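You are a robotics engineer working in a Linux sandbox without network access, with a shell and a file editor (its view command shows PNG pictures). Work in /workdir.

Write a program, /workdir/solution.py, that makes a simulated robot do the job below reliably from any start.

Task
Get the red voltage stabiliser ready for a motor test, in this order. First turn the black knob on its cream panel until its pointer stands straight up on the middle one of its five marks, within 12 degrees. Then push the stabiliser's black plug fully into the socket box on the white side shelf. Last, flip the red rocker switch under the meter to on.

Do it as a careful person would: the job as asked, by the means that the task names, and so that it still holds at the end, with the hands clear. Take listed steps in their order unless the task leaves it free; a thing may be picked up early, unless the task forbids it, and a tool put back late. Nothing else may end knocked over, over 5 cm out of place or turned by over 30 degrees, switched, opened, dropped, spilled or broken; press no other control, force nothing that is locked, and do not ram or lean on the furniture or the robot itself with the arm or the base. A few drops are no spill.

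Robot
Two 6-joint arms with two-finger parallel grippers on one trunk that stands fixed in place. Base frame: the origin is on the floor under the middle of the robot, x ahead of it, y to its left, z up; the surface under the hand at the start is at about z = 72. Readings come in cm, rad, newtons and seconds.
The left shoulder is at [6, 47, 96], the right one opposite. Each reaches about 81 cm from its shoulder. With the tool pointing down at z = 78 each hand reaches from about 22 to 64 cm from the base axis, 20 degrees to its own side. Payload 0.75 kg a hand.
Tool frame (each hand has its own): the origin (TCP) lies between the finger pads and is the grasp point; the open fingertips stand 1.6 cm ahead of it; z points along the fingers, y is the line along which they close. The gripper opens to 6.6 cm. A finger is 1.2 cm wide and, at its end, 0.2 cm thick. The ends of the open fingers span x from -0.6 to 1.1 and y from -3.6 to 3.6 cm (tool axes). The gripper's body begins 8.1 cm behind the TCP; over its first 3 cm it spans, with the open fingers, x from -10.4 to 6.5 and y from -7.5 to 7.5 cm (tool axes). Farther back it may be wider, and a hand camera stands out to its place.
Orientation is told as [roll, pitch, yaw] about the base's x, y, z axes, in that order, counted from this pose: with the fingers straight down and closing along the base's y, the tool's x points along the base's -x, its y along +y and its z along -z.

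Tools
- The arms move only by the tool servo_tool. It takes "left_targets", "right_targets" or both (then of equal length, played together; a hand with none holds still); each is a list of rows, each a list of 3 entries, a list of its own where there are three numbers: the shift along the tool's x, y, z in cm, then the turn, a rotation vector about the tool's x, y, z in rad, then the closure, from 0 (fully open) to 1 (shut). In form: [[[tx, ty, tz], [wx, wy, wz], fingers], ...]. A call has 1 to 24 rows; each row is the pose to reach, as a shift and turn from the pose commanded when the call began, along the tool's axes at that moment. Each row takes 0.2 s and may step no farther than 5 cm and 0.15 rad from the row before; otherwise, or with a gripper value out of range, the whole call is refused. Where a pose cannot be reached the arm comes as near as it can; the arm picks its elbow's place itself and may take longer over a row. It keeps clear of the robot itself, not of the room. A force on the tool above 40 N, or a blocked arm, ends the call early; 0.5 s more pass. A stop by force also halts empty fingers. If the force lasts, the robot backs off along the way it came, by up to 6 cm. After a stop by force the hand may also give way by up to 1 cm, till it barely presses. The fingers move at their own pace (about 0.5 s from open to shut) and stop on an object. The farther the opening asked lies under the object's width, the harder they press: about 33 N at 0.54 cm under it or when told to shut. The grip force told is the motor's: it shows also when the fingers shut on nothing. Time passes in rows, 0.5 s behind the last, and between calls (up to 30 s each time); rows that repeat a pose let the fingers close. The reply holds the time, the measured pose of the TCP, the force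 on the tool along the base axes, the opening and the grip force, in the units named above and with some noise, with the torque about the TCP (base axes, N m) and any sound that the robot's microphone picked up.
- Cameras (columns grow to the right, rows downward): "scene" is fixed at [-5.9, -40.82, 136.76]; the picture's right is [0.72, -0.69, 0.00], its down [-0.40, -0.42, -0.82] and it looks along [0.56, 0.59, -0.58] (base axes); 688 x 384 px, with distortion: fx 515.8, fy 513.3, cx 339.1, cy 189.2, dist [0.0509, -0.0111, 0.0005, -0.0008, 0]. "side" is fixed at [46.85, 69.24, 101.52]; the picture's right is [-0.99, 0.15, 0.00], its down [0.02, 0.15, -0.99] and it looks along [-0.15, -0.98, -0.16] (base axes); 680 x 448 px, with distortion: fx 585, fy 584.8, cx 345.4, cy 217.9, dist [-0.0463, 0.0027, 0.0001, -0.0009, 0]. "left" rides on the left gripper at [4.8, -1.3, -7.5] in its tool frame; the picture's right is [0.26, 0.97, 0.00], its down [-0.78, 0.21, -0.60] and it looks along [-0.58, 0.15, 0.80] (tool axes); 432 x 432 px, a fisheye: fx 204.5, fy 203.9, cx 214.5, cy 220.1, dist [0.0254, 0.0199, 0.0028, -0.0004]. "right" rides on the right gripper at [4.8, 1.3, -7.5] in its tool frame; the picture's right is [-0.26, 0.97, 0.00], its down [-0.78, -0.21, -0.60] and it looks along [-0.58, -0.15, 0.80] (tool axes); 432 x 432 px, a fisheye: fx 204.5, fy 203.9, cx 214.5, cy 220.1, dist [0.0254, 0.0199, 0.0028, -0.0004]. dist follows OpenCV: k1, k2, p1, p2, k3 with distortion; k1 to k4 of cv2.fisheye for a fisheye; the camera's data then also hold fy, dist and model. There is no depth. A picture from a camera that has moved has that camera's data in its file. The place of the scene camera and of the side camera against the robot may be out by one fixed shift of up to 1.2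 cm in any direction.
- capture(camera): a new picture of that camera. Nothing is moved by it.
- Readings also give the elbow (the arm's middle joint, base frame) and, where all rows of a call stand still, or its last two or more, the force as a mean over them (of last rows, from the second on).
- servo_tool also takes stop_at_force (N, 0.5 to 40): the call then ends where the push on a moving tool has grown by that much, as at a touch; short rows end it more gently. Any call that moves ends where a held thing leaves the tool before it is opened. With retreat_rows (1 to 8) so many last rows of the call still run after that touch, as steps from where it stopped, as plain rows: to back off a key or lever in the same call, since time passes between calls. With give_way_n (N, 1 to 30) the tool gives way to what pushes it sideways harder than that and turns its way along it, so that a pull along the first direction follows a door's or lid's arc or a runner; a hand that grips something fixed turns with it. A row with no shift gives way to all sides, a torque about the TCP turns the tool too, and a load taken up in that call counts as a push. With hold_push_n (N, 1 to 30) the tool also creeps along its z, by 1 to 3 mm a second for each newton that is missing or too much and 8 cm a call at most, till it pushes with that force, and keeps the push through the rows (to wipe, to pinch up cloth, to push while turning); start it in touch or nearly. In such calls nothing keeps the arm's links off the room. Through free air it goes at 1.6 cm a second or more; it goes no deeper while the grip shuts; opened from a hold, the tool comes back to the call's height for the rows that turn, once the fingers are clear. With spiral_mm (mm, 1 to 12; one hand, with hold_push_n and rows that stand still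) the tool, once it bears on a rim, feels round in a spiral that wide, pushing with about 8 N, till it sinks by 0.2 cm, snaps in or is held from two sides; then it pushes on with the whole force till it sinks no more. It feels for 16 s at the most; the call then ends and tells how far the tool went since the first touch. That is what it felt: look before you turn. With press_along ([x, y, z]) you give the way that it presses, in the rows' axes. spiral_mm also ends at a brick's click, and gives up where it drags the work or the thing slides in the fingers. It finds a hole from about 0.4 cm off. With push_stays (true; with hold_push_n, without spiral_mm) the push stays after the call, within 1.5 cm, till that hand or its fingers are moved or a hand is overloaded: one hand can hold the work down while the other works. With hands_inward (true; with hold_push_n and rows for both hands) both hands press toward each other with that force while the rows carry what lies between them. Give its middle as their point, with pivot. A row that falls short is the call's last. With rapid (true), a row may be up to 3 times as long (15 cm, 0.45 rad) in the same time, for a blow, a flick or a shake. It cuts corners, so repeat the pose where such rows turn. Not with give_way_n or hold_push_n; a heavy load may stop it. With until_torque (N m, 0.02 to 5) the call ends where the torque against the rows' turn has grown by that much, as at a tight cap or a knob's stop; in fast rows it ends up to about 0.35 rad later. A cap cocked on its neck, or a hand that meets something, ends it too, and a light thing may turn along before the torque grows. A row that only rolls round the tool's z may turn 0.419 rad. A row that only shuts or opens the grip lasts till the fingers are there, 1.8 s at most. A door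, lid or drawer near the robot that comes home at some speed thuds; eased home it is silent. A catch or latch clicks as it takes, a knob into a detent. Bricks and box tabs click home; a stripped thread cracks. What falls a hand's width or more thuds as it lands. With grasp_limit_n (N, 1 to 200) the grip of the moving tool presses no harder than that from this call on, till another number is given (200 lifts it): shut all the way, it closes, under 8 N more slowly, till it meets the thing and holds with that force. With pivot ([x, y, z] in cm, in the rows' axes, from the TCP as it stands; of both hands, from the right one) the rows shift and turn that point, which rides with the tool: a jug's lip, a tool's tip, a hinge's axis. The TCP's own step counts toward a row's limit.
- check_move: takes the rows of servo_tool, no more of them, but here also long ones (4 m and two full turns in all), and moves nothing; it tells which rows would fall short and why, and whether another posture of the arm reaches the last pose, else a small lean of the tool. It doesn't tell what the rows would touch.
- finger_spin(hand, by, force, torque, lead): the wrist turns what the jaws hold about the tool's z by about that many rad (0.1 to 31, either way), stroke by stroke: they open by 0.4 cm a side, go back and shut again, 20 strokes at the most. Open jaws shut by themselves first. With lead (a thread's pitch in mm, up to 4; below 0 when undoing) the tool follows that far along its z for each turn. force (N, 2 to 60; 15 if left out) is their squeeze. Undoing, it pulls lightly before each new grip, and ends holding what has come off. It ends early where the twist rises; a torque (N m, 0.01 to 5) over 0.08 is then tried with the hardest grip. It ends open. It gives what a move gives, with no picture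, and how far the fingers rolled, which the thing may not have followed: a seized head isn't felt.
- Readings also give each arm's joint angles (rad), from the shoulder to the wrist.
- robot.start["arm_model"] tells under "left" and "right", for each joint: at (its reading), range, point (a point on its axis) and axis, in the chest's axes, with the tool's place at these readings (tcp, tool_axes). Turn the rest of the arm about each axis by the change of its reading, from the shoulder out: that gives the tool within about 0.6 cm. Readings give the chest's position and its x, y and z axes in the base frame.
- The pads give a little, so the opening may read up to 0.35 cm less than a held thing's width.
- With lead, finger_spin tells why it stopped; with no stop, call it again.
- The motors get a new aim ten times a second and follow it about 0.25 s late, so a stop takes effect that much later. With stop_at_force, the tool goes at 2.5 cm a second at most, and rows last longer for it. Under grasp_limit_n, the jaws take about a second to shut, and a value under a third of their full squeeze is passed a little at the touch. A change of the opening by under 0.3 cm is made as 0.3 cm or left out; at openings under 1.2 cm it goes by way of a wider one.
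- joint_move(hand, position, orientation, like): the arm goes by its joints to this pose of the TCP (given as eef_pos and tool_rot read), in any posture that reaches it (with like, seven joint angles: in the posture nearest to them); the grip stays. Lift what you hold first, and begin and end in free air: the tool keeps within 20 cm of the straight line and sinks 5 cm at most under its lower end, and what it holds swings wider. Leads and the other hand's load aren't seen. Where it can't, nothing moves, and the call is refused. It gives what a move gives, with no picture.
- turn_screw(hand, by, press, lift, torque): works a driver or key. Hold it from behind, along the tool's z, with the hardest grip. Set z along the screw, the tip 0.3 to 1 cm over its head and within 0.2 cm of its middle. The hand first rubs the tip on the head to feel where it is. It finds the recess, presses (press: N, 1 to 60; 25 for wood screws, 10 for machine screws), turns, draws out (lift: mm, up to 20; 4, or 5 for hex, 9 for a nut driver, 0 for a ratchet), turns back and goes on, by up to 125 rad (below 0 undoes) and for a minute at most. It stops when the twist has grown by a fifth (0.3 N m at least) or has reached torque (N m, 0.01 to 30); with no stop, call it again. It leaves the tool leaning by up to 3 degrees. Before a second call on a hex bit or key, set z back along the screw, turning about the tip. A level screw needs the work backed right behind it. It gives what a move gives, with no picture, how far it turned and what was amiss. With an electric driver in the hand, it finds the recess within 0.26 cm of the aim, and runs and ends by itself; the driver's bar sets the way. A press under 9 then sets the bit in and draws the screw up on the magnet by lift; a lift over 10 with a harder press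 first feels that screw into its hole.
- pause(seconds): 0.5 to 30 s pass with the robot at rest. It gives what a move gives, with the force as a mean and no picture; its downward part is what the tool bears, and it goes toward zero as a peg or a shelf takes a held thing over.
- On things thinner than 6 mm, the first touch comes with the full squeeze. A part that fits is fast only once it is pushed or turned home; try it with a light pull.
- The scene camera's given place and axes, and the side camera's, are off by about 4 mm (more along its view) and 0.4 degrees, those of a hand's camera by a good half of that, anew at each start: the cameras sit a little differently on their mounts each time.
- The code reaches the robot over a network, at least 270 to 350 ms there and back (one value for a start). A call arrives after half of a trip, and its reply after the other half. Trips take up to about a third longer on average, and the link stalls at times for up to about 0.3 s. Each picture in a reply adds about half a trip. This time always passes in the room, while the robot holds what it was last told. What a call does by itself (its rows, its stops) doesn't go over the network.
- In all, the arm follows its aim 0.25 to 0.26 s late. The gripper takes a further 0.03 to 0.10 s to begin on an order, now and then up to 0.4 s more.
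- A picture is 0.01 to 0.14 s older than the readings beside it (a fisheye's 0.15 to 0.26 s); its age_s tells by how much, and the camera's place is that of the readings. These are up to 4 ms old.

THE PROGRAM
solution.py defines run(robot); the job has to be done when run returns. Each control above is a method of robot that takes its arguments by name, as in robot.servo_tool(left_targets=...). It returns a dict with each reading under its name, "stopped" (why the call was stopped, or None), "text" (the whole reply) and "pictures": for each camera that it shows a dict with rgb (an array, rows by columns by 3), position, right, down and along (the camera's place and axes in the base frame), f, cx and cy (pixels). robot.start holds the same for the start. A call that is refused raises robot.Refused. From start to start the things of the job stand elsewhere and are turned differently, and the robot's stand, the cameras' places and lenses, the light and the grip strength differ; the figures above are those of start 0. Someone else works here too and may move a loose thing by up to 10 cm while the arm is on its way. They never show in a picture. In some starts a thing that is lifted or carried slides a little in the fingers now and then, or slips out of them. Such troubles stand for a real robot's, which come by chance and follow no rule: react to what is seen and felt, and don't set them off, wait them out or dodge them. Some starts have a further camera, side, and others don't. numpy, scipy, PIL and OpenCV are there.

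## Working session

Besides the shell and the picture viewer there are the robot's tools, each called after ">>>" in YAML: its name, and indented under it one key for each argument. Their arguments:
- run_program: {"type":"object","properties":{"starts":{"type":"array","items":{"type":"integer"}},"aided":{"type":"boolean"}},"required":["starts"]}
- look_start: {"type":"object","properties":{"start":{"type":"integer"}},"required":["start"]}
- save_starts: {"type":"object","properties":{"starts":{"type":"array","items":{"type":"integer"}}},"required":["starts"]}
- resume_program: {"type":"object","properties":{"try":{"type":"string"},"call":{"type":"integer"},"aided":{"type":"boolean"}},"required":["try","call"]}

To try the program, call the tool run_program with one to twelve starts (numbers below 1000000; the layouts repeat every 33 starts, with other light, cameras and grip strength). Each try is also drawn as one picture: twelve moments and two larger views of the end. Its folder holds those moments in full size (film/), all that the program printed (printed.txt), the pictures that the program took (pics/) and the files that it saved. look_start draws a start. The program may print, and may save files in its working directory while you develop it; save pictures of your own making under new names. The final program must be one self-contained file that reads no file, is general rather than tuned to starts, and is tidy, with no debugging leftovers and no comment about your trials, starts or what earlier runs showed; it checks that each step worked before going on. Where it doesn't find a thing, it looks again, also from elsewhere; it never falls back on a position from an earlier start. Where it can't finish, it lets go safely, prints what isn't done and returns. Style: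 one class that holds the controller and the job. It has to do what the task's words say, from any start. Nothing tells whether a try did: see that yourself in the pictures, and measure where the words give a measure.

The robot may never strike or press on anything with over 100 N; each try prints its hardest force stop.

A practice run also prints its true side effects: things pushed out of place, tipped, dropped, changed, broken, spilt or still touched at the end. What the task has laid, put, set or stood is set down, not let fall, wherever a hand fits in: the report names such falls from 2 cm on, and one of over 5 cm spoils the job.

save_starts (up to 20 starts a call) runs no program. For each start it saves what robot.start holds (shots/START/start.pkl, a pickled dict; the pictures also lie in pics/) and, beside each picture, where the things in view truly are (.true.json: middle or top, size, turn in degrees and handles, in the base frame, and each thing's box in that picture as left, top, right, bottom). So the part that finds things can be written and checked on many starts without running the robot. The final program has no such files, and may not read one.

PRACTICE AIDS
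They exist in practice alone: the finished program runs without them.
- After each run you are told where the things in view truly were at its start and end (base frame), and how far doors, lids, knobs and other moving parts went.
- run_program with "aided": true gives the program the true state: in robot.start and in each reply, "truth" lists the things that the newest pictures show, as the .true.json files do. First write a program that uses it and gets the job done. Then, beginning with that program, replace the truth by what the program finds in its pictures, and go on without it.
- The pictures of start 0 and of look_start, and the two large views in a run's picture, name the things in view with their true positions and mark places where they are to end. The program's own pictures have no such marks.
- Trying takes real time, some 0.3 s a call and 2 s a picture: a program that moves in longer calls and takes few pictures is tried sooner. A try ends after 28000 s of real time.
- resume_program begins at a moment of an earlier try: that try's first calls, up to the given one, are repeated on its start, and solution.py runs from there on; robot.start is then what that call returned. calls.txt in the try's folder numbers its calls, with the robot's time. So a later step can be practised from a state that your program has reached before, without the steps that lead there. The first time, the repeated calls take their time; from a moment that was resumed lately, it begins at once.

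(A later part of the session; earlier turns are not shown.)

```bash
cd /workdir && cat src/00_head* src/40_control*
```

```text
"""Set the stabiliser's knob, plug the stabiliser in and switch it on.

Lengths are in cm and angles in rad. A pose is a 4 x 4 matrix; world poses are in the base frame.
"""
import itertools
import re
from types import SimpleNamespace

import cv2
import numpy as np
from scipy.optimize import least_squares, nnls
from scipy.spatial.transform import Rotation

UP = np.array([0.0, 0.0, 1.0])
HANDS = ("left", "right")
TOOL_DOWN = np.diag([-1.0, 1.0, -1.0])
DEG = np.pi / 180
WIDE, SHUT = 6.6, 0.0
PATIENCE = 10  # the job is given up after this many troubles


def unit(v):
    v = np.asarray(v, float)
    return v / np.maximum(np.linalg.norm(v, axis=-1, keepdims=True), 1e-12)


def pose(shift=(0, 0, 0), turn=(0, 0, 0)):
    """A pose from a shift and a rotation vector or matrix."""
    turn = np.asarray(turn, float)
    T = np.eye(4)
    T[:3, :3] = turn if turn.ndim == 2 else cv2.Rodrigues(turn)[0]
    T[:3, 3] = shift
    return T


def inv(T):
    return pose(-T[:3, :3].T @ T[:3, 3], T[:3, :3].T)


def rotvec(T):
    return Rotation.from_matrix(T[:3, :3]).as_rotvec()


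def apply(T, points):
    return np.asarray(points, float) @ T[:3, :3].T + T[:3, 3]


def facing(place, z, x):
    """The pose at `place` with this z axis and its x axis as near to `x` as can be."""
    z = unit(z)
    x = unit(np.asarray(x, float) - z * np.dot(x, z))
    return pose(place, np.column_stack([x, np.cross(z, x), z]))


def blend(A, B, t):
    step = inv(A) @ B
    return A @ pose(t * step[:3, 3], t * rotvec(step))


def gap(A, B):
    """Distance and angle between two poses."""
    return np.linalg.norm(A[:3, 3] - B[:3, 3]), np.linalg.norm(rotvec(inv(A) @ B))


def box_distance(points, T, low, high):
    local = apply(inv(T), points)
    out = np.maximum(np.asarray(low) - local, local - np.asarray(high))
    return np.linalg.norm(np.maximum(out, 0), axis=-1) + np.minimum(out.max(-1), 0)



def gentle(arm, path, grip):
    """Whether a held plug stays low and upright along a path, so that its cord isn't pulled or wound up."""
    plugs = chain(arm, path)[0] @ inv(grip)
    upright, height = plugs[:, 2, 2], plugs[:, 2, 3]
    return upright.min() > upright[[0, -1]].min() - 0.3 and height.max() < height[[0, -1]].max() + 12


def best_of(options):
    """Of tuples that begin with a merit, the one with the highest."""
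    return max(options, key=lambda option: option[0])


def handiest(arm, start, grip, ways):
    """Of these ways (merit, first posture, detail), the best to carry the plug to from the posture `start`."""
    options = [(merit - 0.1 * np.abs(q - start).max() - 0.3 * (q[4] * start[4] < 0), q, detail)
               for merit, q, detail in ways if q is not None and gentle(arm, np.linspace(start, q, 15), grip)]
    return best_of(options + [(-np.inf, None, None)])


def aimed(target, heading, pitch, distance):
    """A tool pose that points at a target from this far, with the camera on its lower side."""
    level = np.array([np.cos(heading), np.sin(heading), 0])
    z = level * np.cos(pitch) - UP * np.sin(pitch)
    return facing(target - distance * z, z, -level - UP)


def rests(arm):
    """Tool poses, high up and near the shoulder, in which an arm is out of the way."""
    inward = -np.sign(arm.shoulder[1])
    return [aimed(arm.shoulder + (reach * np.cos(turn), inward * reach * np.sin(turn), 8), inward * turn, 75 * DEG, 0)
            for turn in (0.4, 0.7, 1.0) for reach in (23, 19)]


def backed(T, distance):
    return T @ pose((0, 0, -distance))


def lifted(T, height):
    return pose(UP * height) @ T


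def bearing(v):
    return np.arctan2(v[1], v[0])


class Job:
    """Controls the two arms and does the job with them.

    Joint angles and tool poses in here are the true ones: the readings plus the joint offsets
    that the hand cameras have shown. A step that can't be finished raises RuntimeError.
    """

    def __init__(self, robot):
        self.robot, self.now = robot, robot.start
        self.left, self.right = self.arms = [describe_arm(robot.start, hand) for hand in HANDS]
        self.panel = self.socket = self.plug = self.grip = None
        self.sightings, self.false_sockets, self.heard = [], [], []
        self.knob_set = self.latched = self.powered = False
        self.restands = self.troubles = 0

    # ------------------------------------------------------------------------ moving

    def joints(self, arm, reading=None):
        reading = tool_reading(self.now, arm.hand) if reading is None else reading
        return polished(arm, np.delete(self.now[arm.hand + "_joint angles"], 2) * arm.sign, reading) + arm.offset

    def tool(self, arm):
        return forward(arm, self.joints(arm))

    def opening(self, arm):
        return self.now[arm.hand + "_opening"]

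    def held(self, arm):
        """The pose of the plug in this hand."""
        return self.tool(arm) @ inv(self.grip)

    def take_reply(self, arm, reply, aim):
        """Keep track of the command, the sounds and the load; tells whether the move ran to its end.

        The plug snaps as it goes home and pops if it comes out again.
        """
        self.now = reply
        arm.aim = tool_reading(reply, arm.hand) if reply["stopped"] else aim
        for sound in re.findall(r"\w+", " ".join(re.findall(r"(?m)^heard(.*)", reply["text"]))):
            self.heard.append(sound)
            self.latched = {"snap": True, "pop": False}.get(sound, self.latched)
        if arm.holding and self.opening(arm) < arm.holding - 0.5:
            arm.holding, self.plug = 0, self.held(arm)
            raise RuntimeError("the plug has slipped out of the fingers")
        return not reply["stopped"]

    def send(self, arm, poses):
        """Command these poses, one a row; tells whether all of them were played."""
        steps, self.heard = [], []
        for A, B in zip([arm.aim] + poses, poses):
            steps += line(A, B, 4.8, 0.145)
        for first in range(0, len(steps), 24):
            part = steps[first:first + 24]
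            rows = [twist(arm.aim, T).reshape(2, 3).tolist() + [arm.closure] for T in part]
            if not self.take_reply(arm, self.robot.servo_tool(**{arm.hand + "_targets": rows}), part[-1]):
                return False
            if "out of reach" in self.now["text"]:
                # Where the command has ended is unknown, so set it anew.
                arm.aim = tool_reading(self.now, arm.hand)
                self.swing(arm, self.joints(arm))
                return False
        return True

    def swing(self, arm, q):
        """Go by the joints to a posture close by."""
        command = q - arm.offset + arm.lag.mean(0)
        T = forward(arm, command)
        try:
            reply = self.robot.joint_move(
                hand=arm.hand, position=T[:3, 3].tolist(), like=np.insert(command * arm.sign, 2, 0).tolist(),
                orientation=Rotation.from_matrix(T[:3, :3] @ TOOL_DOWN).as_euler("xyz").tolist())
        except self.robot.Refused:
            return False
        return self.take_reply(arm, reply, T)

    def drive(self, arm, path, free=True):
        """Play a path of joint angles, with each joint led by the lag that its friction causes.

        In free air, what is left of the way at the end corrects the lags.
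        """
        turned, way, commands = self.joints(arm), np.zeros(6), []
        for q in path:
            way = np.where(np.abs(q - turned) > 0.0015, np.sign(q - turned), way)
            turned = np.where((q - turned) * way > 0, q, turned)
            load, lag = max(arm.links[0] * np.sin(q[1] + arm.crook) + 18, 5) / 37, arm.lag.copy()
            lag[0, 1] *= load
            commands.append(q - arm.offset + lag.mean(0) + way * (lag[1] - lag[0]) / 2)
        played = self.send(arm, list(chain(arm, commands + commands[-1:] * 2)[0]))
        if played and free and load > 0.6 and not self.heard:
            short = (path[-1] - self.joints(arm)) * (0.6, 0.8, 0.6, 0.15, 0.25, 0.15)
            arm.lag = np.clip(arm.lag + short * [way < 0, way > 0], LAG - 0.02, LAG + 0.02)
        return played

    def glide(self, arm, *goals, free=True, step=0.7):
        """Move the tool along straight lines, by this far a row."""
        poses = [T for A, B in zip((self.tool(arm),) + goals, goals) for T in line(A, B, step)]
        path = follow(arm, self.joints(arm), poses)
        if path is None:
            raise RuntimeError(f"the {arm.hand} arm can't follow a straight line")
        return self.drive(arm, path, free)

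    def settle(self, arm, goal, within=0.2, point=(0, 0, 0), tries=5):
        """Go straight to a pose and correct with the big joints until a point of the tool is there."""
        self.glide(arm, goal)
        for _ in range(tries):
            q = self.joints(arm)
            miss = apply(goal, point) - apply(forward(arm, q), point)
            if np.linalg.norm(miss) < within or self.heard:
                return
            q[:3] += np.linalg.solve(point_slopes(arm, q, point)[:3].T, miss)
            self.drive(arm, [q])

    def set_fingers(self, arm, opening):
        closure = 1 - opening / WIDE
        if closure != arm.closure:
            arm.closure = closure
            self.send(arm, [arm.aim] * 4)

    def let_go(self, arm, opening=WIDE):
        """Stop pushing, open the fingers this far, draw them back or else up, and open them wide."""
        tool, arm.holding = self.tool(arm), 0
        self.drive(arm, [self.joints(arm)], free=False)
        self.set_fingers(arm, opening)
        for goal in (backed(tool, 4), lifted(backed(tool, 2.5), 2), backed(tool, 2), lifted(tool, 2)):
            path = follow(arm, self.joints(arm), line(tool, goal))
            if path is not None and self.drive(arm, path):
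                break
        self.set_fingers(arm, WIDE)

    def clearance(self, arm, path, reaching=False, floor=LOOSE_HEIGHT):
        """The free room round the arm at each posture.

        With `reaching`, the fingers and what they hold don't count. Up to `floor` over the bench
        there may be loose things.
        """
        centres, radii = balls(arm, path, arm.holding or WIDE * (1 - arm.closure))
        boxes = [(np.eye(4), (-20, -58, 78), (17.6, 58, 84))]
        if self.panel is not None:
            boxes += [(self.panel, *CASE), (self.panel, KNOB - (1.9, 1.9, 0), KNOB + (1.9, 1.9, 2.4))]
        if self.socket is not None:
            boxes += [(self.socket, (-4.7, -4.7, -9), (4.7, 4.7, 0)), (self.socket, *PIPE)]
        room = np.min([box_distance(centres, *box) for box in boxes], 0)
        other = self.right if arm is self.left else self.left
        others, other_radii = balls(other, self.joints(other), WIDE)
        apart = np.linalg.norm(centres[:, :, None] - others[0], axis=-1) - other_radii - 2
        room = np.min([room, apart.min(-1), centres[..., 2] - BENCH - floor], 0) - radii
        return room[:, 13 * reaching:].min(1)

    def route(self, arm, goal):
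        """A path of joint angles to `goal` that keeps its margin, or half of it, or nearly what its ends have."""
        def raised_from(q, back, up):
            path = follow(arm, q, line(forward(arm, q), lifted(backed(forward(arm, q), back), up), 2), 0.03)
            return None if path is None or back + up == 0 else path[-1]

        start = self.joints(arm)
        ends, rooms = chain(arm, [start, goal])[0], self.clearance(arm, [start, goal])
        lifts = [(0, 0), (5, 0), (3, 5), (0, 10), (6, 12)]
        ways = [(first, via, last) for via in [None] + postures(arm, rests(arm)[0])[:1]
                for first, last in sorted(itertools.product(lifts, lifts), key=np.sum)]
        vias = (start + goal) / 2 + np.linspace(0.1, 0.6, 150)[:, None] * np.random.default_rng(0).normal(size=(150, 6))
        ways += [((4, 2), via, (4, 2)) for via in vias if slack(arm, via) > 0.05]
        for part, (first, via, last) in itertools.product((1, 0.5), ways):
            stops = [q for q in (start, raised_from(start, *first), via, raised_from(goal, *last), goal) if q is not None]
            path = np.vstack([joint_line(arm, a, b) for a, b in zip(stops, stops[1:])])
            away = np.linalg.norm(chain(arm, path)[0][:, None, :3, 3] - ends[:, :3, 3], axis=-1)
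            need = np.minimum((rooms - 0.3 + 0.15 * part * away).min(1), part * self.margin(arm))
            if (self.clearance(arm, path) >= need).all():
                if not arm.holding or gentle(arm, np.vstack([start, path]), self.grip):
                    return path
        return None

    def margin(self, arm):
        """The room to keep: more while the arm's offsets aren't known."""
        return 2.5 if arm.calibrated else 4.5

    def cruise(self, arm, path):
        """Play a path in free air. Rows can't take the wrist through its straight posture, so it swings there."""
        bend = np.r_[self.joints(arm)[4], path[:, 4]] - arm.offset[4]
        across = np.flatnonzero(bend[1:] * np.sign(bend[0]) < -STRAIGHT)
        if not len(across):
            return self.drive(arm, path)
        last = across[0]
        first = max(np.flatnonzero(bend[:last + 1] * np.sign(bend[0]) > STRAIGHT), default=0)
        if first and not self.drive(arm, path[:first]):
            return False
        if self.swing(arm, path[last]):
            return self.cruise(arm, path[min(last + 1, len(path) - 1):])
        return not self.now["stopped"] and self.drive(arm, path[first:])

    def travel(self, arm, goal):
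        """Go to a posture through free air; tells whether there was a way."""
        for _ in range(3):
            path = self.route(arm, goal)
            if path is None:
                return False
            self.cruise(arm, path)
            if self.now["stopped"]:
                raise RuntimeError(f"the {arm.hand} arm met something on its way")
            if np.abs(self.joints(arm) - goal).max() < 0.3:
                return True
        return False

    def visit(self, arm, poses, room=None):
        """Go to the first of these tool poses that is in reach and has room."""
        room = self.margin(arm) - 1 if room is None else room
        for T in poses:
            options = [q for q in postures(arm, T) if abs(q[3]) < 2.2 and abs(q[4]) > 1.5 * STRAIGHT]
            for q in sorted(options, key=lambda q: np.abs(q - self.joints(arm)).sum()):
                if self.clearance(arm, q)[0] >= room and self.travel(arm, q):
                    return True
        return False

    def park(self, arm):
        """Draw the arm back, out of the other one's way."""
        if min(gap(self.tool(arm), T)[0] for T in rests(arm)) > 3 and not self.visit(arm, rests(arm), 5):
            raise RuntimeError(f"the {arm.hand} arm has no way back")

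    def approach(self, arm, goal):
        """Take an empty hand to a posture, drawing the arm back first if need be; tells whether it got there."""
        if goal is None:
            return False
        if self.travel(arm, goal):
            return True
        self.park(arm)
        return self.travel(arm, goal)

    def plan(self, arm, poses, floor=LOOSE_HEIGHT, least=0.4):
        """The best way to lead the tool through these poses with `least` room: merit and first posture."""
        options = [(-np.inf, None)]
        steps = [T for A, B in zip(poses, poses[1:]) for T in line(A, B, 2, 0.15)]
        for q in postures(arm, poses[0]):
            path = follow(arm, q, steps, 0.05)
            if path is None:
                continue
            path = np.vstack([q, path])
            room = self.clearance(arm, path, True, floor).min()
            if room > least:
                straight_wrist = max(0.3 - np.abs(path[:, 4]).min(), 0)
                stretched = max(0.2 - min(slack(arm, p) for p in path), 0)
                merit = min(room, 2) - 8 * straight_wrist - 8 * stretched - 0.4 * np.abs(path[:, 3]).max()
                options.append((merit, q))
        return best_of(options)
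```

```bash
cd /workdir && cat src/70_plug*
```

```text
    # ------------------------------------------------------------------------ taking the plug

    def socket_ways(self, grip, least=0.4):
        """The ways to put the plug in with this grip: merit, first posture, turn in the socket."""
        ways = []
        for turn in (0, np.pi):
            seat = self.socket @ pose(UP * SEATED, UP * turn) @ grip
            ways.append(self.plan(self.left, [lifted(seat, 4), seat, backed(seat, 3)], 1, least) + (turn,))
        return ways

    def socket_grips(self):
        """The grips with which the plug can be put in, each with its ways to do that."""
        grips = [plug_grip(side, tilt * DEG) for side in (1, -1) for tilt in (35, 31, 39, 43)]
        return [(grip, ways) for grip in grips for ways in [self.socket_ways(grip)] if best_of(ways)[0] > -1]

    def take_plan(self, arm, plug, grip, opening):
        """The way to take the plug with this grip, or with one a little higher if that has no room.

        The hand comes along its fingers or else from above. Gives the merit, the first posture and the grip.
        """
        solids = [(self.panel, *CASE)] + [(self.socket, *box) for box in FURNITURE]
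        floor, rise = np.clip(plug[2, 3] - BENCH, 0, 3), max(CARRY_HEIGHT - plug[2, 3], 1.5)
        for higher in (0, 0.3, 0.55) if opening > 4 else (0,):
            tool, options = plug @ lifted(grip, higher), []
            for cost, first in ((0, backed(tool, 5)), (0.3, lifted(tool, 5))):
                fingers = np.vstack([apply(blend(tool, first, part), finger_edges(opening)) for part in (0, 0.2, 0.4)])
                if min(box_distance(fingers, *solid).min() for solid in solids) > 0.15:
                    merit, q = self.plan(arm, [first, tool, lifted(tool, rise)], floor)
                    options.append((merit - higher - cost, q, lifted(grip, higher)))
            if options:
                return best_of(options)
        return -np.inf, None, grip

    def pick_plan(self, plug, grips, turns=(0,)):
        """The best of these grips for taking the plug to the socket: merit, first posture, grip.

        The hand may come askew by one of these turns; the shutting fingers then turn the plug.
        """
        options = [(-np.inf, None, None)]
        for (grip, ways), turn in itertools.product(grips, turns):
            merit, q, grip = self.take_plan(self.left, plug, pose(turn=UP * turn * DEG) @ grip, WIDE)
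            if q is not None:
                worth = handiest(self.left, q, grip, ways)[0]
                options.append((min(merit, worth) + 0.2 * (merit + worth) - 0.04 * abs(turn), q, grip))
        return best_of(options)

    def take_plug(self, arm, plug, q, grip, opening=WIDE):
        """From the posture q, close in on the plug, looking at it on the way; then grip and lift it."""
        away = forward(arm, q)[:3, 3] - apply(plug, grip[:3, 3])
        for part in (0.46, 0):
            plug, fit = self.see_plug(self.look(arm), plug)
            if fit < 0.48:
                raise RuntimeError("the plug isn't where it was")
            if not part:
                self.set_fingers(arm, opening)
            self.settle(arm, pose(part * away) @ plug @ grip, 0.25)
        self.set_fingers(arm, SHUT)
        if abs(self.opening(arm) - (3.3 if opening > 4 else 0.9)) > 0.5:
            self.let_go(arm, opening)
            raise RuntimeError("the fingers missed the plug")
        arm.holding, self.grip = self.opening(arm), inv(plug) @ self.tool(arm)
        self.lift_plug(arm)

    def lift_plug(self, arm):
        rise = CARRY_HEIGHT - self.held(arm)[2, 3]
        if rise > 0.5:
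            self.glide(arm, lifted(self.tool(arm), rise), free=False)

    def carry(self, arm, q):
        """Take what the hand holds to a posture, straight if the arm can do that."""
        path = follow(arm, self.joints(arm), line(self.tool(arm), forward(arm, q), 1.5, 0.08), 0.03)
        if path is None or np.abs(path[-1] - q).max() > 0.1 or self.clearance(arm, path, floor=0).min() < 0.5:
            return self.travel(arm, q)
        return self.drive(arm, path)

    def stands(self, plug, grips):
        """Poses on the bench from which these grips can take the plug, however its cord turns it.

        Gives the best ones, each with its worth: less near the edge, over which the cord may pull it.
        """
        turns, stands = np.arange(-80, 81, 20), []
        middle = np.clip(apply(inv(self.panel), plug[:3, 3]), (-8, PIN_END, 10), (0, PIN_END, 21))
        for x, z in itertools.product((-2.5, 0, 2.5, 5), (-3, 0, 3)):
            place = apply(self.panel, middle + (x, 0, z))
            poses = [pose(place, UP * (bearing(plug[:3, 0]) + turn * DEG)) for turn in turns]
            merits = np.clip([self.pick_plan(T, grips)[0] for T in poses], 0, 1)
            cost = 0.25 * gap(plug, poses[0])[0] + max(apply(inv(self.socket), place)[0] - BENCH_EDGE + 8, 0)
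            for turn, T in zip(turns[2:-2], poses[2:-2]):
                likely = np.exp(-((turns - 0.7 * turn) / 35) ** 2) + 0.05
                stands.append((10 * np.average(merits, weights=likely) - cost - 0.02 * abs(turn), T))
        return sorted(stands, key=lambda stand: -stand[0])[:24]

    def stand_plan(self, arm, start, grip, stands):
        """The best way from the posture `start` to set the plug on one of these stands: merit, posture, stand."""
        ways = []
        for worth, stand in stands:
            merit, q = self.plan(arm, [lifted(stand @ grip, 2.5), stand @ grip, backed(stand @ grip, 4)], 2)
            ways.append((min(merit, 1) + worth, q, stand))
        return handiest(arm, start, grip, ways)

    def stand_plug(self, arm, stands):
        """Set the plug down on the bench, leaning if it has turned too far in the fingers."""
        self.lift_plug(arm)
        for lean in (0, 20, -20, 40, -40):
            tip = pose(-UP * PIN_END, (lean * DEG, 0, 0)) @ pose(UP * PIN_END)
            _, q, stand = self.stand_plan(arm, self.joints(arm), self.grip, [(worth, T @ tip) for worth, T in stands])
            if q is not None and self.carry(arm, q):
                self.glide(arm, stand @ self.grip, free=False)
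                self.plug = stand
                self.let_go(arm)
                return
        raise RuntimeError("there is no place to set the plug down")

    def restand_plan(self, plug, stands):
        """The best way to take the plug for setting it down again: arm, first posture, grip, opening."""
        holds = [(0.02 * tilt + 0.1 * opening, plug_grip(side, tilt * DEG), opening)
                 for side in (1, -1) for tilt in (35, 25, 12) for opening in (WIDE, 4.8)]
        holds += [(-2 - 0.02 * abs(roll), sleeve_grip(side, tilt * DEG, roll * DEG), 2.4)
                  for side, tilt in ((1, 40), (1, 25), (1, 10), (-1, 10), (-1, 25)) for roll in (0, 15, -15, 30, -30)]
        options = [(-np.inf,)]
        for arm, (worth, grip, opening) in itertools.product(self.arms, holds):
            merit, q, grip = self.take_plan(arm, plug, grip, opening)
            if q is not None:
                options.append((min(merit, 1) + worth + self.stand_plan(arm, q, grip, stands)[0], arm, q, grip, opening))
        if np.isinf(best_of(options)[0]):
            raise RuntimeError("the plug is out of reach")
        return best_of(options)[1:]

    def restand_plug(self, plug, grips):
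        """Move a plug that can't be taken for the socket as it stands."""
        self.restands += 1
        self.park(self.left)
        stands = self.stands(plug, grips)
        arm, q, grip, opening = self.restand_plan(plug, stands)
        if not arm.calibrated:
            self.study_panel(arm)
        if not self.approach(arm, q):
            raise RuntimeError("there is no way to the plug")
        self.take_plug(arm, plug, q, grip, opening)
        self.stand_plug(arm, stands)

    # ------------------------------------------------------------------------ plugging in

    def see_held(self, arm, view):
        """Measure how the plug sits in the fingers, where it may have slid."""
        tool, held = view.place @ inv(arm.mount), inv(self.grip)
        guess = tool @ facing(held[:3, 3] * (1, 0, 1), held[:3, 2] * (1, 0, 1), held[:3, 0] * (0, 1, 0))
        plug, fit = self.fit(view, plug_shape, guess, (0.06, 0.3, 0.3, 0.12, 0.03, 0.03), 15)
        if fit < 0.75:
            wider = self.fit(view, plug_shape, guess, (0.06, 0.8, 0.8, 0.4, 0.03, 0.03), 30)
            plug, fit = max((plug, fit + 0.04), wider, key=lambda found: found[1])
        if fit < 0.45:
            raise RuntimeError("the plug can't be made out in the fingers")
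        self.grip = inv(plug) @ tool
        hide_plug(view, plug)

    def align_plug(self, arm, turn):
        """Hold the pins straight over the holes; gives the socket's pose as the hand sees it."""
        socket = self.socket @ pose(turn=UP * turn)
        for height in (PIN_END + 1.5, PIN_END + 0.8, PIN_END + 0.8, PIN_END + 0.8):
            self.settle(arm, lifted(socket, height) @ self.grip, 0.2, inv(self.grip)[:3, 3])
            view = self.look(arm)
            self.see_held(arm, view)
            seen = self.see_socket(arm, view)
            socket = pose((self.socket if seen is None else seen)[:3, 3], self.socket[:3, :3]) @ pose(turn=UP * turn)
            far, askew = gap(self.held(arm), lifted(socket, PIN_END + 0.8))
            if far < 0.4 and askew < 3 * DEG:
                break
        return socket

    def clear_face(self, arm, socket, nearer, rise):
        """Draw the plug off toward the bench and bring it back low: that lays the cord beside the holes."""
        for aside in (-7, -5):
            poses = [pose(self.socket[:3, :3] @ (x, y, PIN_END + height)) @ socket @ self.grip
                     for x, y, height in ((0, 0, rise), (aside, nearer, rise), (aside, nearer, 0.6), (0, 0, 0.6))]
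            if self.plan(arm, [self.tool(arm)] + poses, 1, 0)[1] is not None:
                self.glide(arm, *poses[:3], step=1.5)
                self.glide(arm, poses[3])
                return

    def push_plug(self, arm, socket):
        """Lower the plug and push it home; if it gives way without a snap, wiggle it to find the holes.

        The soft joints are each led by as much as makes the push a straight one.
        """
        inward, middle = bearing(arm.shoulder - socket[:3, 3]), inv(self.grip)[:3, 3]

        def over(height, aside=0.1, way=0.0):
            return pose((aside * np.cos(inward + way), aside * np.sin(inward + way), height)) @ socket @ self.grip

        for height, within in ((PIN_END, 0.25), (SEATED + 0.5, 0.13)):
            self.settle(arm, over(height), within, middle)
        q = polished(arm, self.joints(arm), over(SEATED - 0.3))
        for force in range(0, 28, 3):
            x, y, z = apply(inv(socket) @ self.tool(arm), middle)
            if not self.latched and z > SEATED - 0.35 and np.hypot(x, y) < 0.5:
                self.drive(arm, [q - point_slopes(arm, q, middle) @ UP * force / STIFFNESS], free=False)
        for aside, way in [(0.1, 0)] + [(0.35, way * DEG) for way in range(0, 360, 60)]:
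            if not self.latched:
                self.glide(arm, over(SEATED - 0.2, aside, way), free=False)

    def insert_plug(self, arm):
        """Carry the plug over and push it home; after a miss, lift it, aim again and clear the way."""
        self.see_held(arm, self.look(arm))
        if apply(self.grip, FINGERTIP)[2] > 0.75:
            raise RuntimeError("the plug has slid too far in the fingers")
        _, q, turn = handiest(arm, self.joints(arm), self.grip, self.socket_ways(self.grip, 0))
        if q is None or not self.carry(arm, q):
            raise RuntimeError("there is no way to the socket with this grip")
        for detour in (None, (4, 1.5), (0, 1.5), (0, 14), (4, 1.5)):
            socket = self.align_plug(arm, turn)
            if detour:
                self.clear_face(arm, socket, *detour)
            self.push_plug(arm, socket)
            if not self.latched:
                self.glide(arm, lifted(self.tool(arm), 2.5), free=False, step=0.4)
            if self.latched:
                return
        raise RuntimeError("the plug doesn't go home")

    def plug_shows(self, arm, seat):
        """Whether the plug is seen in its seat, from where the hand is or else from other sides."""
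        target = seat[:3, 3]
        for turn in (None, 20, -20, 0):
            if turn is None or self.view_from(arm, target, bearing(target - arm.shoulder), (turn,), (50, 60), (7, 10)):
                if self.fit(self.look(arm), plug_shape, seat, [0.3] * 3 + [0.03] * 3, 15)[1] > 0.5:
                    return True
        return False

    def plug_in(self):
        """Put the plug in with the hand on the socket's side, or first stand it where that hand can."""
        arm, views = self.left, self.room_views()
        if not arm.calibrated or not self.sighted("panel"):
            self.study_panel(arm)
        if self.sighted("socket") < 2:
            self.study_socket(arm)
        grips = self.socket_grips()
        self.find_plug(arm, views)
        merit, q, grip = self.pick_plan(self.plug, grips, (0, 9, -9))
        if merit < -0.9 - self.restands or not self.approach(arm, q):
            self.restand_plug(self.plug, grips)
        else:
            self.take_plug(arm, self.plug, q, grip)
            self.insert_plug(arm)
            self.plug = self.held(arm)
            self.let_go(arm, arm.holding + 1.3)
            self.latched = self.latched and self.plug_shows(arm, self.plug)
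```

```bash
cd /workdir && cat src/50_look* src/60_knob* src/65_find* src/80_switch* src/90_run*
```

```text
    # ------------------------------------------------------------------------ looking

    def hand_view(self, arm, pic):
        q = self.joints(arm, camera_place(pic) @ inv(arm.told_mount))
        view = make_view(pic, forward(arm, q) @ arm.mount)
        view.arm, view.read = arm, q - arm.offset
        hide_fingers(view, forward(arm, q), self.opening(arm))
        return view

    def look(self, arm):
        return self.hand_view(arm, self.robot.capture(camera=arm.hand)["pictures"][arm.hand])

    def room_views(self):
        """What the fixed cameras show now."""
        pics = [self.robot.capture(camera=name)["pictures"][name]
                for name in self.robot.start["pictures"] if name not in HANDS]
        return [make_view(pic, camera_place(pic)) for pic in pics]

    def view_from(self, arm, target, heading, turns, pitches, distances):
        """Point the hand at a target from the first of these sides that is in reach."""
        return self.visit(arm, [aimed(target, heading + turn * DEG, pitch * DEG, distance)
                                for distance in distances for turn in turns for pitch in pitches])

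    def fit(self, view, shape, guess, spread, radius):
        """Find a shape near a guess: gives its pose and how well it fits."""
        T, fit, shown = locate(view, shape, guess, spread, radius)
        return T, fit * min(shown + 0.5, 1)

    def fit_mount(self, arm):
        """Find out from the open fingers in its picture where the camera sits on the hand."""
        view = make_view(self.robot.start["pictures"][arm.hand], arm.told_mount)
        shifts = itertools.product(np.linspace(-0.6, 0.6, 5), np.linspace(-0.6, 0.6, 5), (-0.4, 0, 0.4))
        fits = [refine(view, finger_shape, T, [0.25] * 3 + [0.005] * 3, np.eye(4))
                for _, T, _ in search(view, finger_shape, [pose(shift) for shift in shifts], 1, 3, 1)]
        T, fit, _ = max(fits, key=lambda found: found[1])
        arm.mount = inv(T) @ arm.told_mount if fit > 0.55 else arm.told_mount

    def calibrate(self):
        """Fit both arms' joint offsets, and the level panel and socket, to all sightings."""
        def placed(T, change):
            return pose(T[:3, 3] + change[:3], pose(turn=UP * change[3])[:3, :3] @ T[:3, :3])

        def misses(x):
            things = {"panel": placed(self.panel, x[12:16]), "socket": placed(self.socket, x[16:])}
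            rows = [x[:12] / 0.03, x[12:] / np.tile((5, 5, 5, 0.3), 2),
                    [(things["panel"][2, 3] - BENCH) / 0.3, (things["socket"][2, 3] - SOCKET_TOP) / 0.4]]
            for arm, read, name, seen in self.sightings:
                T = forward(arm, read + (x[:6] if arm is self.left else x[6:12])) @ arm.mount @ seen
                middle = pose((0, 8 * (name == "panel"), 0))
                spread = np.repeat([0.06 + 0.006 * np.linalg.norm(seen[:3, 3]), 0.012], 3)
                miss = twist(things[name] @ middle, T @ middle) / spread
                rows.append(miss / (1 + (miss / 3) ** 2) ** 0.25)
            return np.concatenate(rows)

        x = least_squares(misses, np.r_[self.left.offset, self.right.offset, np.zeros(8)]).x
        self.left.offset, self.right.offset = x[:6], x[6:12]
        self.panel, self.socket = placed(self.panel, x[12:16]), placed(self.socket, x[16:])

    def note(self, view, name, T):
        """Take a sighting into the calibration; gives the thing's pose as this view now has it."""
        seen = inv(view.place) @ T
        self.sightings.append((view.arm, view.read, name, seen))
        self.calibrate()
        view.arm.calibrated = True
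        view.place = forward(view.arm, view.read + view.arm.offset) @ view.arm.mount
        return view.place @ seen

    def sighted(self, name):
        return sum(sighting[2] == name for sighting in self.sightings)

    def forget(self, name):
        self.sightings = [sighting for sighting in self.sightings if sighting[2] != name]

    def see_panel(self, arm):
        """Look at the panel from where the hand is: gives the view and the panel's pose, or None."""
        view = self.look(arm)
        if not self.sighted("panel"):
            spread, radius = (4, 2, 4, 0.08, 0.25, 0.08), 90
        elif not arm.calibrated:
            spread, radius = (2, 2, 2, 0.08, 0.08, 0.08), 60
        else:
            spread, radius = (0.8, 0.8, 0.8, 0.04, 0.04, 0.04), 30
        T, fit = self.fit(view, panel_shape, self.panel, spread, radius)
        return view, self.note(view, "panel", T) if fit > 0.58 else None

    def panel_at_hand(self, arm):
        """The panel's pose as the hand sees it just before it touches a control."""
        panel = self.see_panel(arm)[1]
        if panel is None:
            raise RuntimeError("the panel isn't where it was")
        return panel

    def study_panel(self, arm):
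        """Look at the panel from afar and then from nearer, from other sides if it isn't found."""
        for distance, pitches in ((17, (50, 40, 60)), (9, (40, 50, 30))):
            for turns in ((0, 15, -15, 30, -30), (25, 45, 60), (-25, -45, -60)):
                target, heading = apply(self.panel, (0, 8, 0)), bearing(-self.panel[:3, 2])
                if (self.view_from(arm, target, heading, turns, pitches, (distance, distance + 4))
                        and self.see_panel(arm)[1] is not None):
                    break
            else:
                self.forget("panel")
                raise RuntimeError("the stabiliser's panel wasn't found")

    def read_panel(self, arm, reader, spot):
        """What `reader` makes of a spot on the panel, from where the hand is or else from other sides."""
        for side in (None, (0, 35), (15, 45), (-15, 45), (0, 55)):
            target, heading = apply(self.panel, spot), bearing(-self.panel[:3, 2])
            if side is None or self.view_from(arm, target, heading + side[0] * DEG,
                                              (0, 10, -10, 20, -20, 35, -35), side[1:], (6, 9)):
                view, panel = self.see_panel(arm)
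                reading = None if panel is None else reader(view, panel)
                if reading is not None:
                    return reading
        raise RuntimeError("the panel can't be read")

    def find_socket(self, views):
        """The likeliest socket in these pictures: level, its x axis pointing away from the stabiliser."""
        def near(point):
            return np.linalg.norm(point - self.panel[:3, 3]) < 55 and 18 < point[0] < 80

        stances = [pose(UP * SOCKET_TOP, UP * turn * DEG) for turn in range(0, 180, 10)]
        found = agreed([scan(view, socket_shape, stances, near, [1.5] * 3 + [0.05] * 3) for view in views], 0.35)
        if not found:
            raise RuntimeError("no socket is in sight")
        T = min(found, key=lambda T: sum(gap(T, U)[0] < 4 for U in self.false_sockets))
        return facing(T[:3, 3], UP, T[:3, 0] * np.sign(T[:3, 0] @ (T[:3, 3] - self.panel[:3, 3])))

    def see_socket(self, arm, view=None):
        view = view or self.look(arm)
        spread, radius = [([2] * 3 + [0.08, 0.08, 0.15], 60), ([0.6] * 3 + [0.03] * 3, 25),
                          ([0.25] * 3 + [0.01] * 3, 10)][min(self.sighted("socket"), 2)]
        T, fit = self.fit(view, socket_shape, self.socket, spread, radius)
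        return self.note(view, "socket", T) if fit > 0.5 else None

    def study_socket(self, arm):
        """Look at the socket from afar and then from nearer, from other sides if it isn't found."""
        for distance in (16, 7):
            for turns in ((0, 15, -15), (25, 40), (-25, -40)):
                target = self.socket[:3, 3]
                if (self.view_from(arm, target, bearing(target - arm.shoulder), turns, (55, 48, 65),
                                   (distance, distance + 3, distance + 6))
                        and self.see_socket(arm) is not None):
                    break
            else:
                self.forget("socket")
                self.false_sockets.append(self.socket)
                raise RuntimeError("the socket wasn't found")

    def survey(self):
        """Find the stabiliser and the socket roughly, unless a hand has seen them from close by."""
        if self.sighted("panel") and self.sighted("socket"):
            return
        if self.panel is None:
            views = [self.hand_view(self.arms[HANDS.index(name)], pic) if name in HANDS
                     else make_view(pic, camera_place(pic)) for name, pic in self.robot.start["pictures"].items()]
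        else:
            views = self.room_views() + [self.look(arm) for arm in self.arms] + self.side_views()
        if not self.sighted("panel"):
            self.panel = find_case(views)
        if not self.sighted("socket"):
            self.socket = self.find_socket(views)

    def side_views(self):
        """Pictures that each hand takes from high up, ahead and to its own side."""
        views = []
        for arm in self.arms:
            for turn in (50, 20):
                heading = -np.sign(arm.shoulder[1]) * turn * DEG
                place = arm.shoulder + (36 * np.cos(heading), 36 * np.sin(heading), 3)
                if self.view_from(arm, place, heading, (0,), (75, 65), (0, 4)):
                    views.append(self.look(arm))
            self.park(arm)
        return views

    # ------------------------------------------------------------------------ the knob

    def knob_plan(self, arm, panel, turn):
        """The best way to turn the knob clockwise: merit, first posture, pitch and middle roll."""
        options = []
        for pitch, middle in itertools.product((35, 28, 42), range(-30, 31, 10)):
            grips = [knob_grip(panel, pitch * DEG, middle * DEG + part * turn) for part in (0.5, 0.25, 0, -0.25, -0.5)]
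            merit, q = self.plan(arm, [backed(grips[0], 4)] + grips + [backed(grips[-1], 4)])
            options.append((merit - 0.01 * abs(middle) - 0.03 * abs(pitch - 35), q, pitch * DEG, middle * DEG))
        return best_of(options)

    def turn_knob(self, arm, turn):
        _, q, pitch, middle = self.knob_plan(arm, self.panel, turn)
        if not self.approach(arm, q):
            raise RuntimeError("the knob is out of reach")
        panel = self.panel_at_hand(arm)
        grips = [knob_grip(panel, pitch, middle + part * turn) for part in np.linspace(0.5, -0.5, 9)]
        self.glide(arm, backed(grips[0], 1.5))
        self.settle(arm, grips[0])
        self.set_fingers(arm, SHUT)
        if 2.5 < self.opening(arm) < 4.2:
            self.glide(arm, *grips[1:], free=False)
        self.let_go(arm)

    def set_knob(self):
        """Turn the knob stroke by stroke until its pointer is seen to stand straight up."""
        arm = max(self.arms, key=lambda arm: self.knob_plan(arm, self.panel, 40 * DEG)[0])
        self.study_panel(arm)
        for stroke in range(8):
            angle = self.read_panel(arm, pointer_angle, KNOB)
            if abs(angle) < (5 if stroke < 5 else 8) * DEG:
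                self.knob_set = True
                return
            self.turn_knob(arm, -angle / np.ceil(abs(angle) / (48 * DEG)))
        raise RuntimeError("the knob doesn't come to its middle mark")

    # ------------------------------------------------------------------------ finding the plug

    def plug_candidates(self, views, middle, radius, level=BENCH, leaning=False):
        """What looks like the plug round `middle`, upright or leaning, on the bench or on the shelf."""
        def within(point, more=0):
            aside = apply(inv(self.socket), point)[0]
            low, high = (-100, 6 if leaning else BENCH_EDGE + 1) if level == BENCH else (BENCH_EDGE, 9)
            return np.linalg.norm(point - middle) < radius and point[0] > 16 and low - more < aside < high + more

        leans = [(0.6 * np.cos(way), 0.6 * np.sin(way), 0) for way in np.arange(8) * 45 * DEG if leaning]
        stances = [pose(UP * (level + PIN_END - 0.4 * leaning), UP * turn * DEG) @ pose(turn=lean)
                   for turn in range(0, 360, 15) for lean in leans + [(0, 0, 0)]]
        spread = [1.5] * 3 + [0.15 if leaning else 0.05] * 3
        found = agreed([[(fit, T) for fit, T in scan(view, plug_shape, stances, lambda p: within(p, 3), spread)
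                         if within(T[:3, 3])] for view in views], 0.45)
        solids = [(self.panel, *CASE)] + [(self.socket, *box) for box in FURNITURE]
        return [T for T in found if min(box_distance(T[:3, 3], *solid) for solid in solids) > 0]

    def see_plug(self, view, guess, play=1):
        spread = play * np.array([0.6, 0.6, 0.35, 0.1, 0.06, 0.15])
        return self.fit(view, plug_shape, guess, spread, int(20 * play))

    def confirm_plug(self, arm, first, guess):
        """Look at a supposed plug from a second side: gives how well both pictures agree on it, and its pose."""
        target = guess[:3, 3]
        heading = bearing(target - first.place[:3, 3])
        if not self.view_from(arm, target, heading, (35, -35, 25, -25, 50, -50, 10, -10), (55, 65, 45), (7, 10, 14)):
            return 0, guess
        second, options = self.look(arm), []
        for turn in (0, np.pi):
            T, fit = self.see_plug(first, guess @ pose(turn=UP * turn))
            U, other = self.see_plug(second, T)
            far, askew = gap(T, U)
            options.append((fit + other - abs(fit - other) / 3 - 0.1 * far - 0.5 * askew, U))
        return best_of(options)

    def plug_sightings(self, arm, views):
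        """Look where the hand last had the plug, where the fixed cameras show it, and then all round."""
        last = [] if self.plug is None else [self.plug]
        places = [np.r_[T[:2, 3], BENCH + 2] for T in last]
        places += [T[:3, 3] for T in self.plug_candidates(views, self.panel[:3, 3], 50)[:2]]
        places += [apply(self.socket, (x, y, -1)) for x, y in ((-6, 9), (-6, -3), (-18, 11), (-18, 0), (-30, 11))]
        for tried, target in enumerate(places):
            if not self.view_from(arm, target, bearing(target - arm.shoulder),
                                  (0, 20, -20, 40, -40), (60, 50, 70), (10, 13, 18)):
                continue
            view = self.look(arm)
            ways = [(BENCH, False), (BENCH, True), (SHELF, True)][:3 if last or tried > 1 else 1]
            guesses = [T for way in ways for T in self.plug_candidates([view], target, 16, *way)[:3]]
            fits = [self.see_plug(view, T) for T in guesses + last[tried:]]
            for guess, fit in sorted(fits, key=lambda found: -found[1])[:2]:
                if fit > 0.55:
                    yield self.confirm_plug(arm, view, guess)

    def find_plug(self, arm, views):
        """Take the plug's pose from the first sure sighting, or else from the best one."""
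        best, plug = 1.0, None
        for score, T in self.plug_sightings(arm, views):
            if score > best:
                best, plug = score, T
            if best > 1.2:
                break
        if plug is None:
            raise RuntimeError("the plug wasn't found")
        self.plug = plug

    # ------------------------------------------------------------------------ the switch

    def rocker_plan(self, arm):
        """The best way to press the rocker: merit, first posture, the tool's pitch and heading."""
        options = []
        for pitch, turn in itertools.product((34, 28, 39), (0, 12, -12, 24, -24)):
            touch = rocker_touch(self.panel, pitch * DEG, turn * DEG, 0.3)
            merit, q = self.plan(arm, [backed(touch, 5), touch], 2)
            options.append((merit - 0.02 * abs(turn), q, pitch * DEG, turn * DEG))
        return best_of(options)

    def press_rocker(self, arm):
        """Poke the rocker's upper half with the shut fingertips, deeper each time, until it clicks.

        The first stroke stops short of it. Each stroke aims off by as much as the one before has strayed.
        """
        _, q, pitch, turn = self.rocker_plan(arm)
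        if not self.approach(arm, q):
            raise RuntimeError("the switch is out of reach")
        panel = aim = self.panel_at_hand(arm)
        self.set_fingers(arm, SHUT)
        for height in (1.5, 0.35, 0.1, -0.15):
            self.glide(arm, rocker_touch(aim, pitch, turn, 3), free=False)
            touch = rocker_touch(aim, pitch, turn, height)
            if self.heard or not self.glide(arm, touch, free=False, step=0.4) or self.heard:
                break
            strayed = apply(inv(panel) @ self.tool(arm), FINGERTIP) - ROCKER - ROCKER_ON
            aim = aim @ pose(-strayed * (1, 1, 0))
        self.glide(arm, rocker_touch(panel, pitch, turn, 2))
        self.let_go(arm, SHUT)

    def switch_on(self):
        """Make sure that the knob is still set, then press the rocker until the lamp is lit."""
        arm = max(self.arms, key=lambda arm: self.rocker_plan(arm)[0])
        self.study_panel(arm)
        if abs(self.read_panel(arm, pointer_angle, KNOB)) > 10 * DEG:
            self.knob_set = False
            raise RuntimeError("the knob has left its mark")
        for _ in range(3):
            self.press_rocker(arm)
            if self.read_panel(arm, lamp_lit, LAMP):
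                self.powered = True
                return
        raise RuntimeError("the lamp stays dark")

    # ------------------------------------------------------------------------ the job

    def steps_left(self):
        steps = [(self.knob_set, self.set_knob, "the knob isn't set"),
                 (self.latched, self.plug_in, "the plug isn't in"),
                 (self.powered, self.switch_on, "the switch isn't on")]
        return [(step, text) for done, step, text in steps if not done]

    def clear_hands(self):
        """Set down what a hand holds, and take both arms out of the way."""
        for arm in self.arms:
            if arm.holding and not self.latched:
                self.stand_plug(arm, self.stands(self.plug, self.socket_grips()))
            if arm.closure:
                self.let_go(arm)
        for arm in self.arms:
            self.park(arm)

    def attempt(self, step, *arguments):
        """Run a step; tells whether it went through."""
        try:
            step(*arguments)
        except (RuntimeError, self.robot.Refused) as trouble:
            print("Trouble:", trouble)
            self.troubles += 1
            return False
        return True

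    def do(self):
        """Do the first step that is still open, and start it afresh if something goes wrong."""
        for arm in self.arms:
            self.fit_mount(arm)
        smooth = self.attempt(self.survey)
        for _ in range(16):
            if not self.steps_left() or self.troubles >= PATIENCE:
                break
            smooth = (self.attempt(self.clear_hands) and (smooth or self.attempt(self.survey))
                      and self.attempt(self.steps_left()[0][0]))
        if not self.attempt(self.clear_hands):
            for arm in self.arms:
                self.attempt(self.let_go, arm)
                self.attempt(self.park, arm)
        for _, text in self.steps_left():
            print("Not done:", text)


def run(robot):
    Job(robot).do()
```

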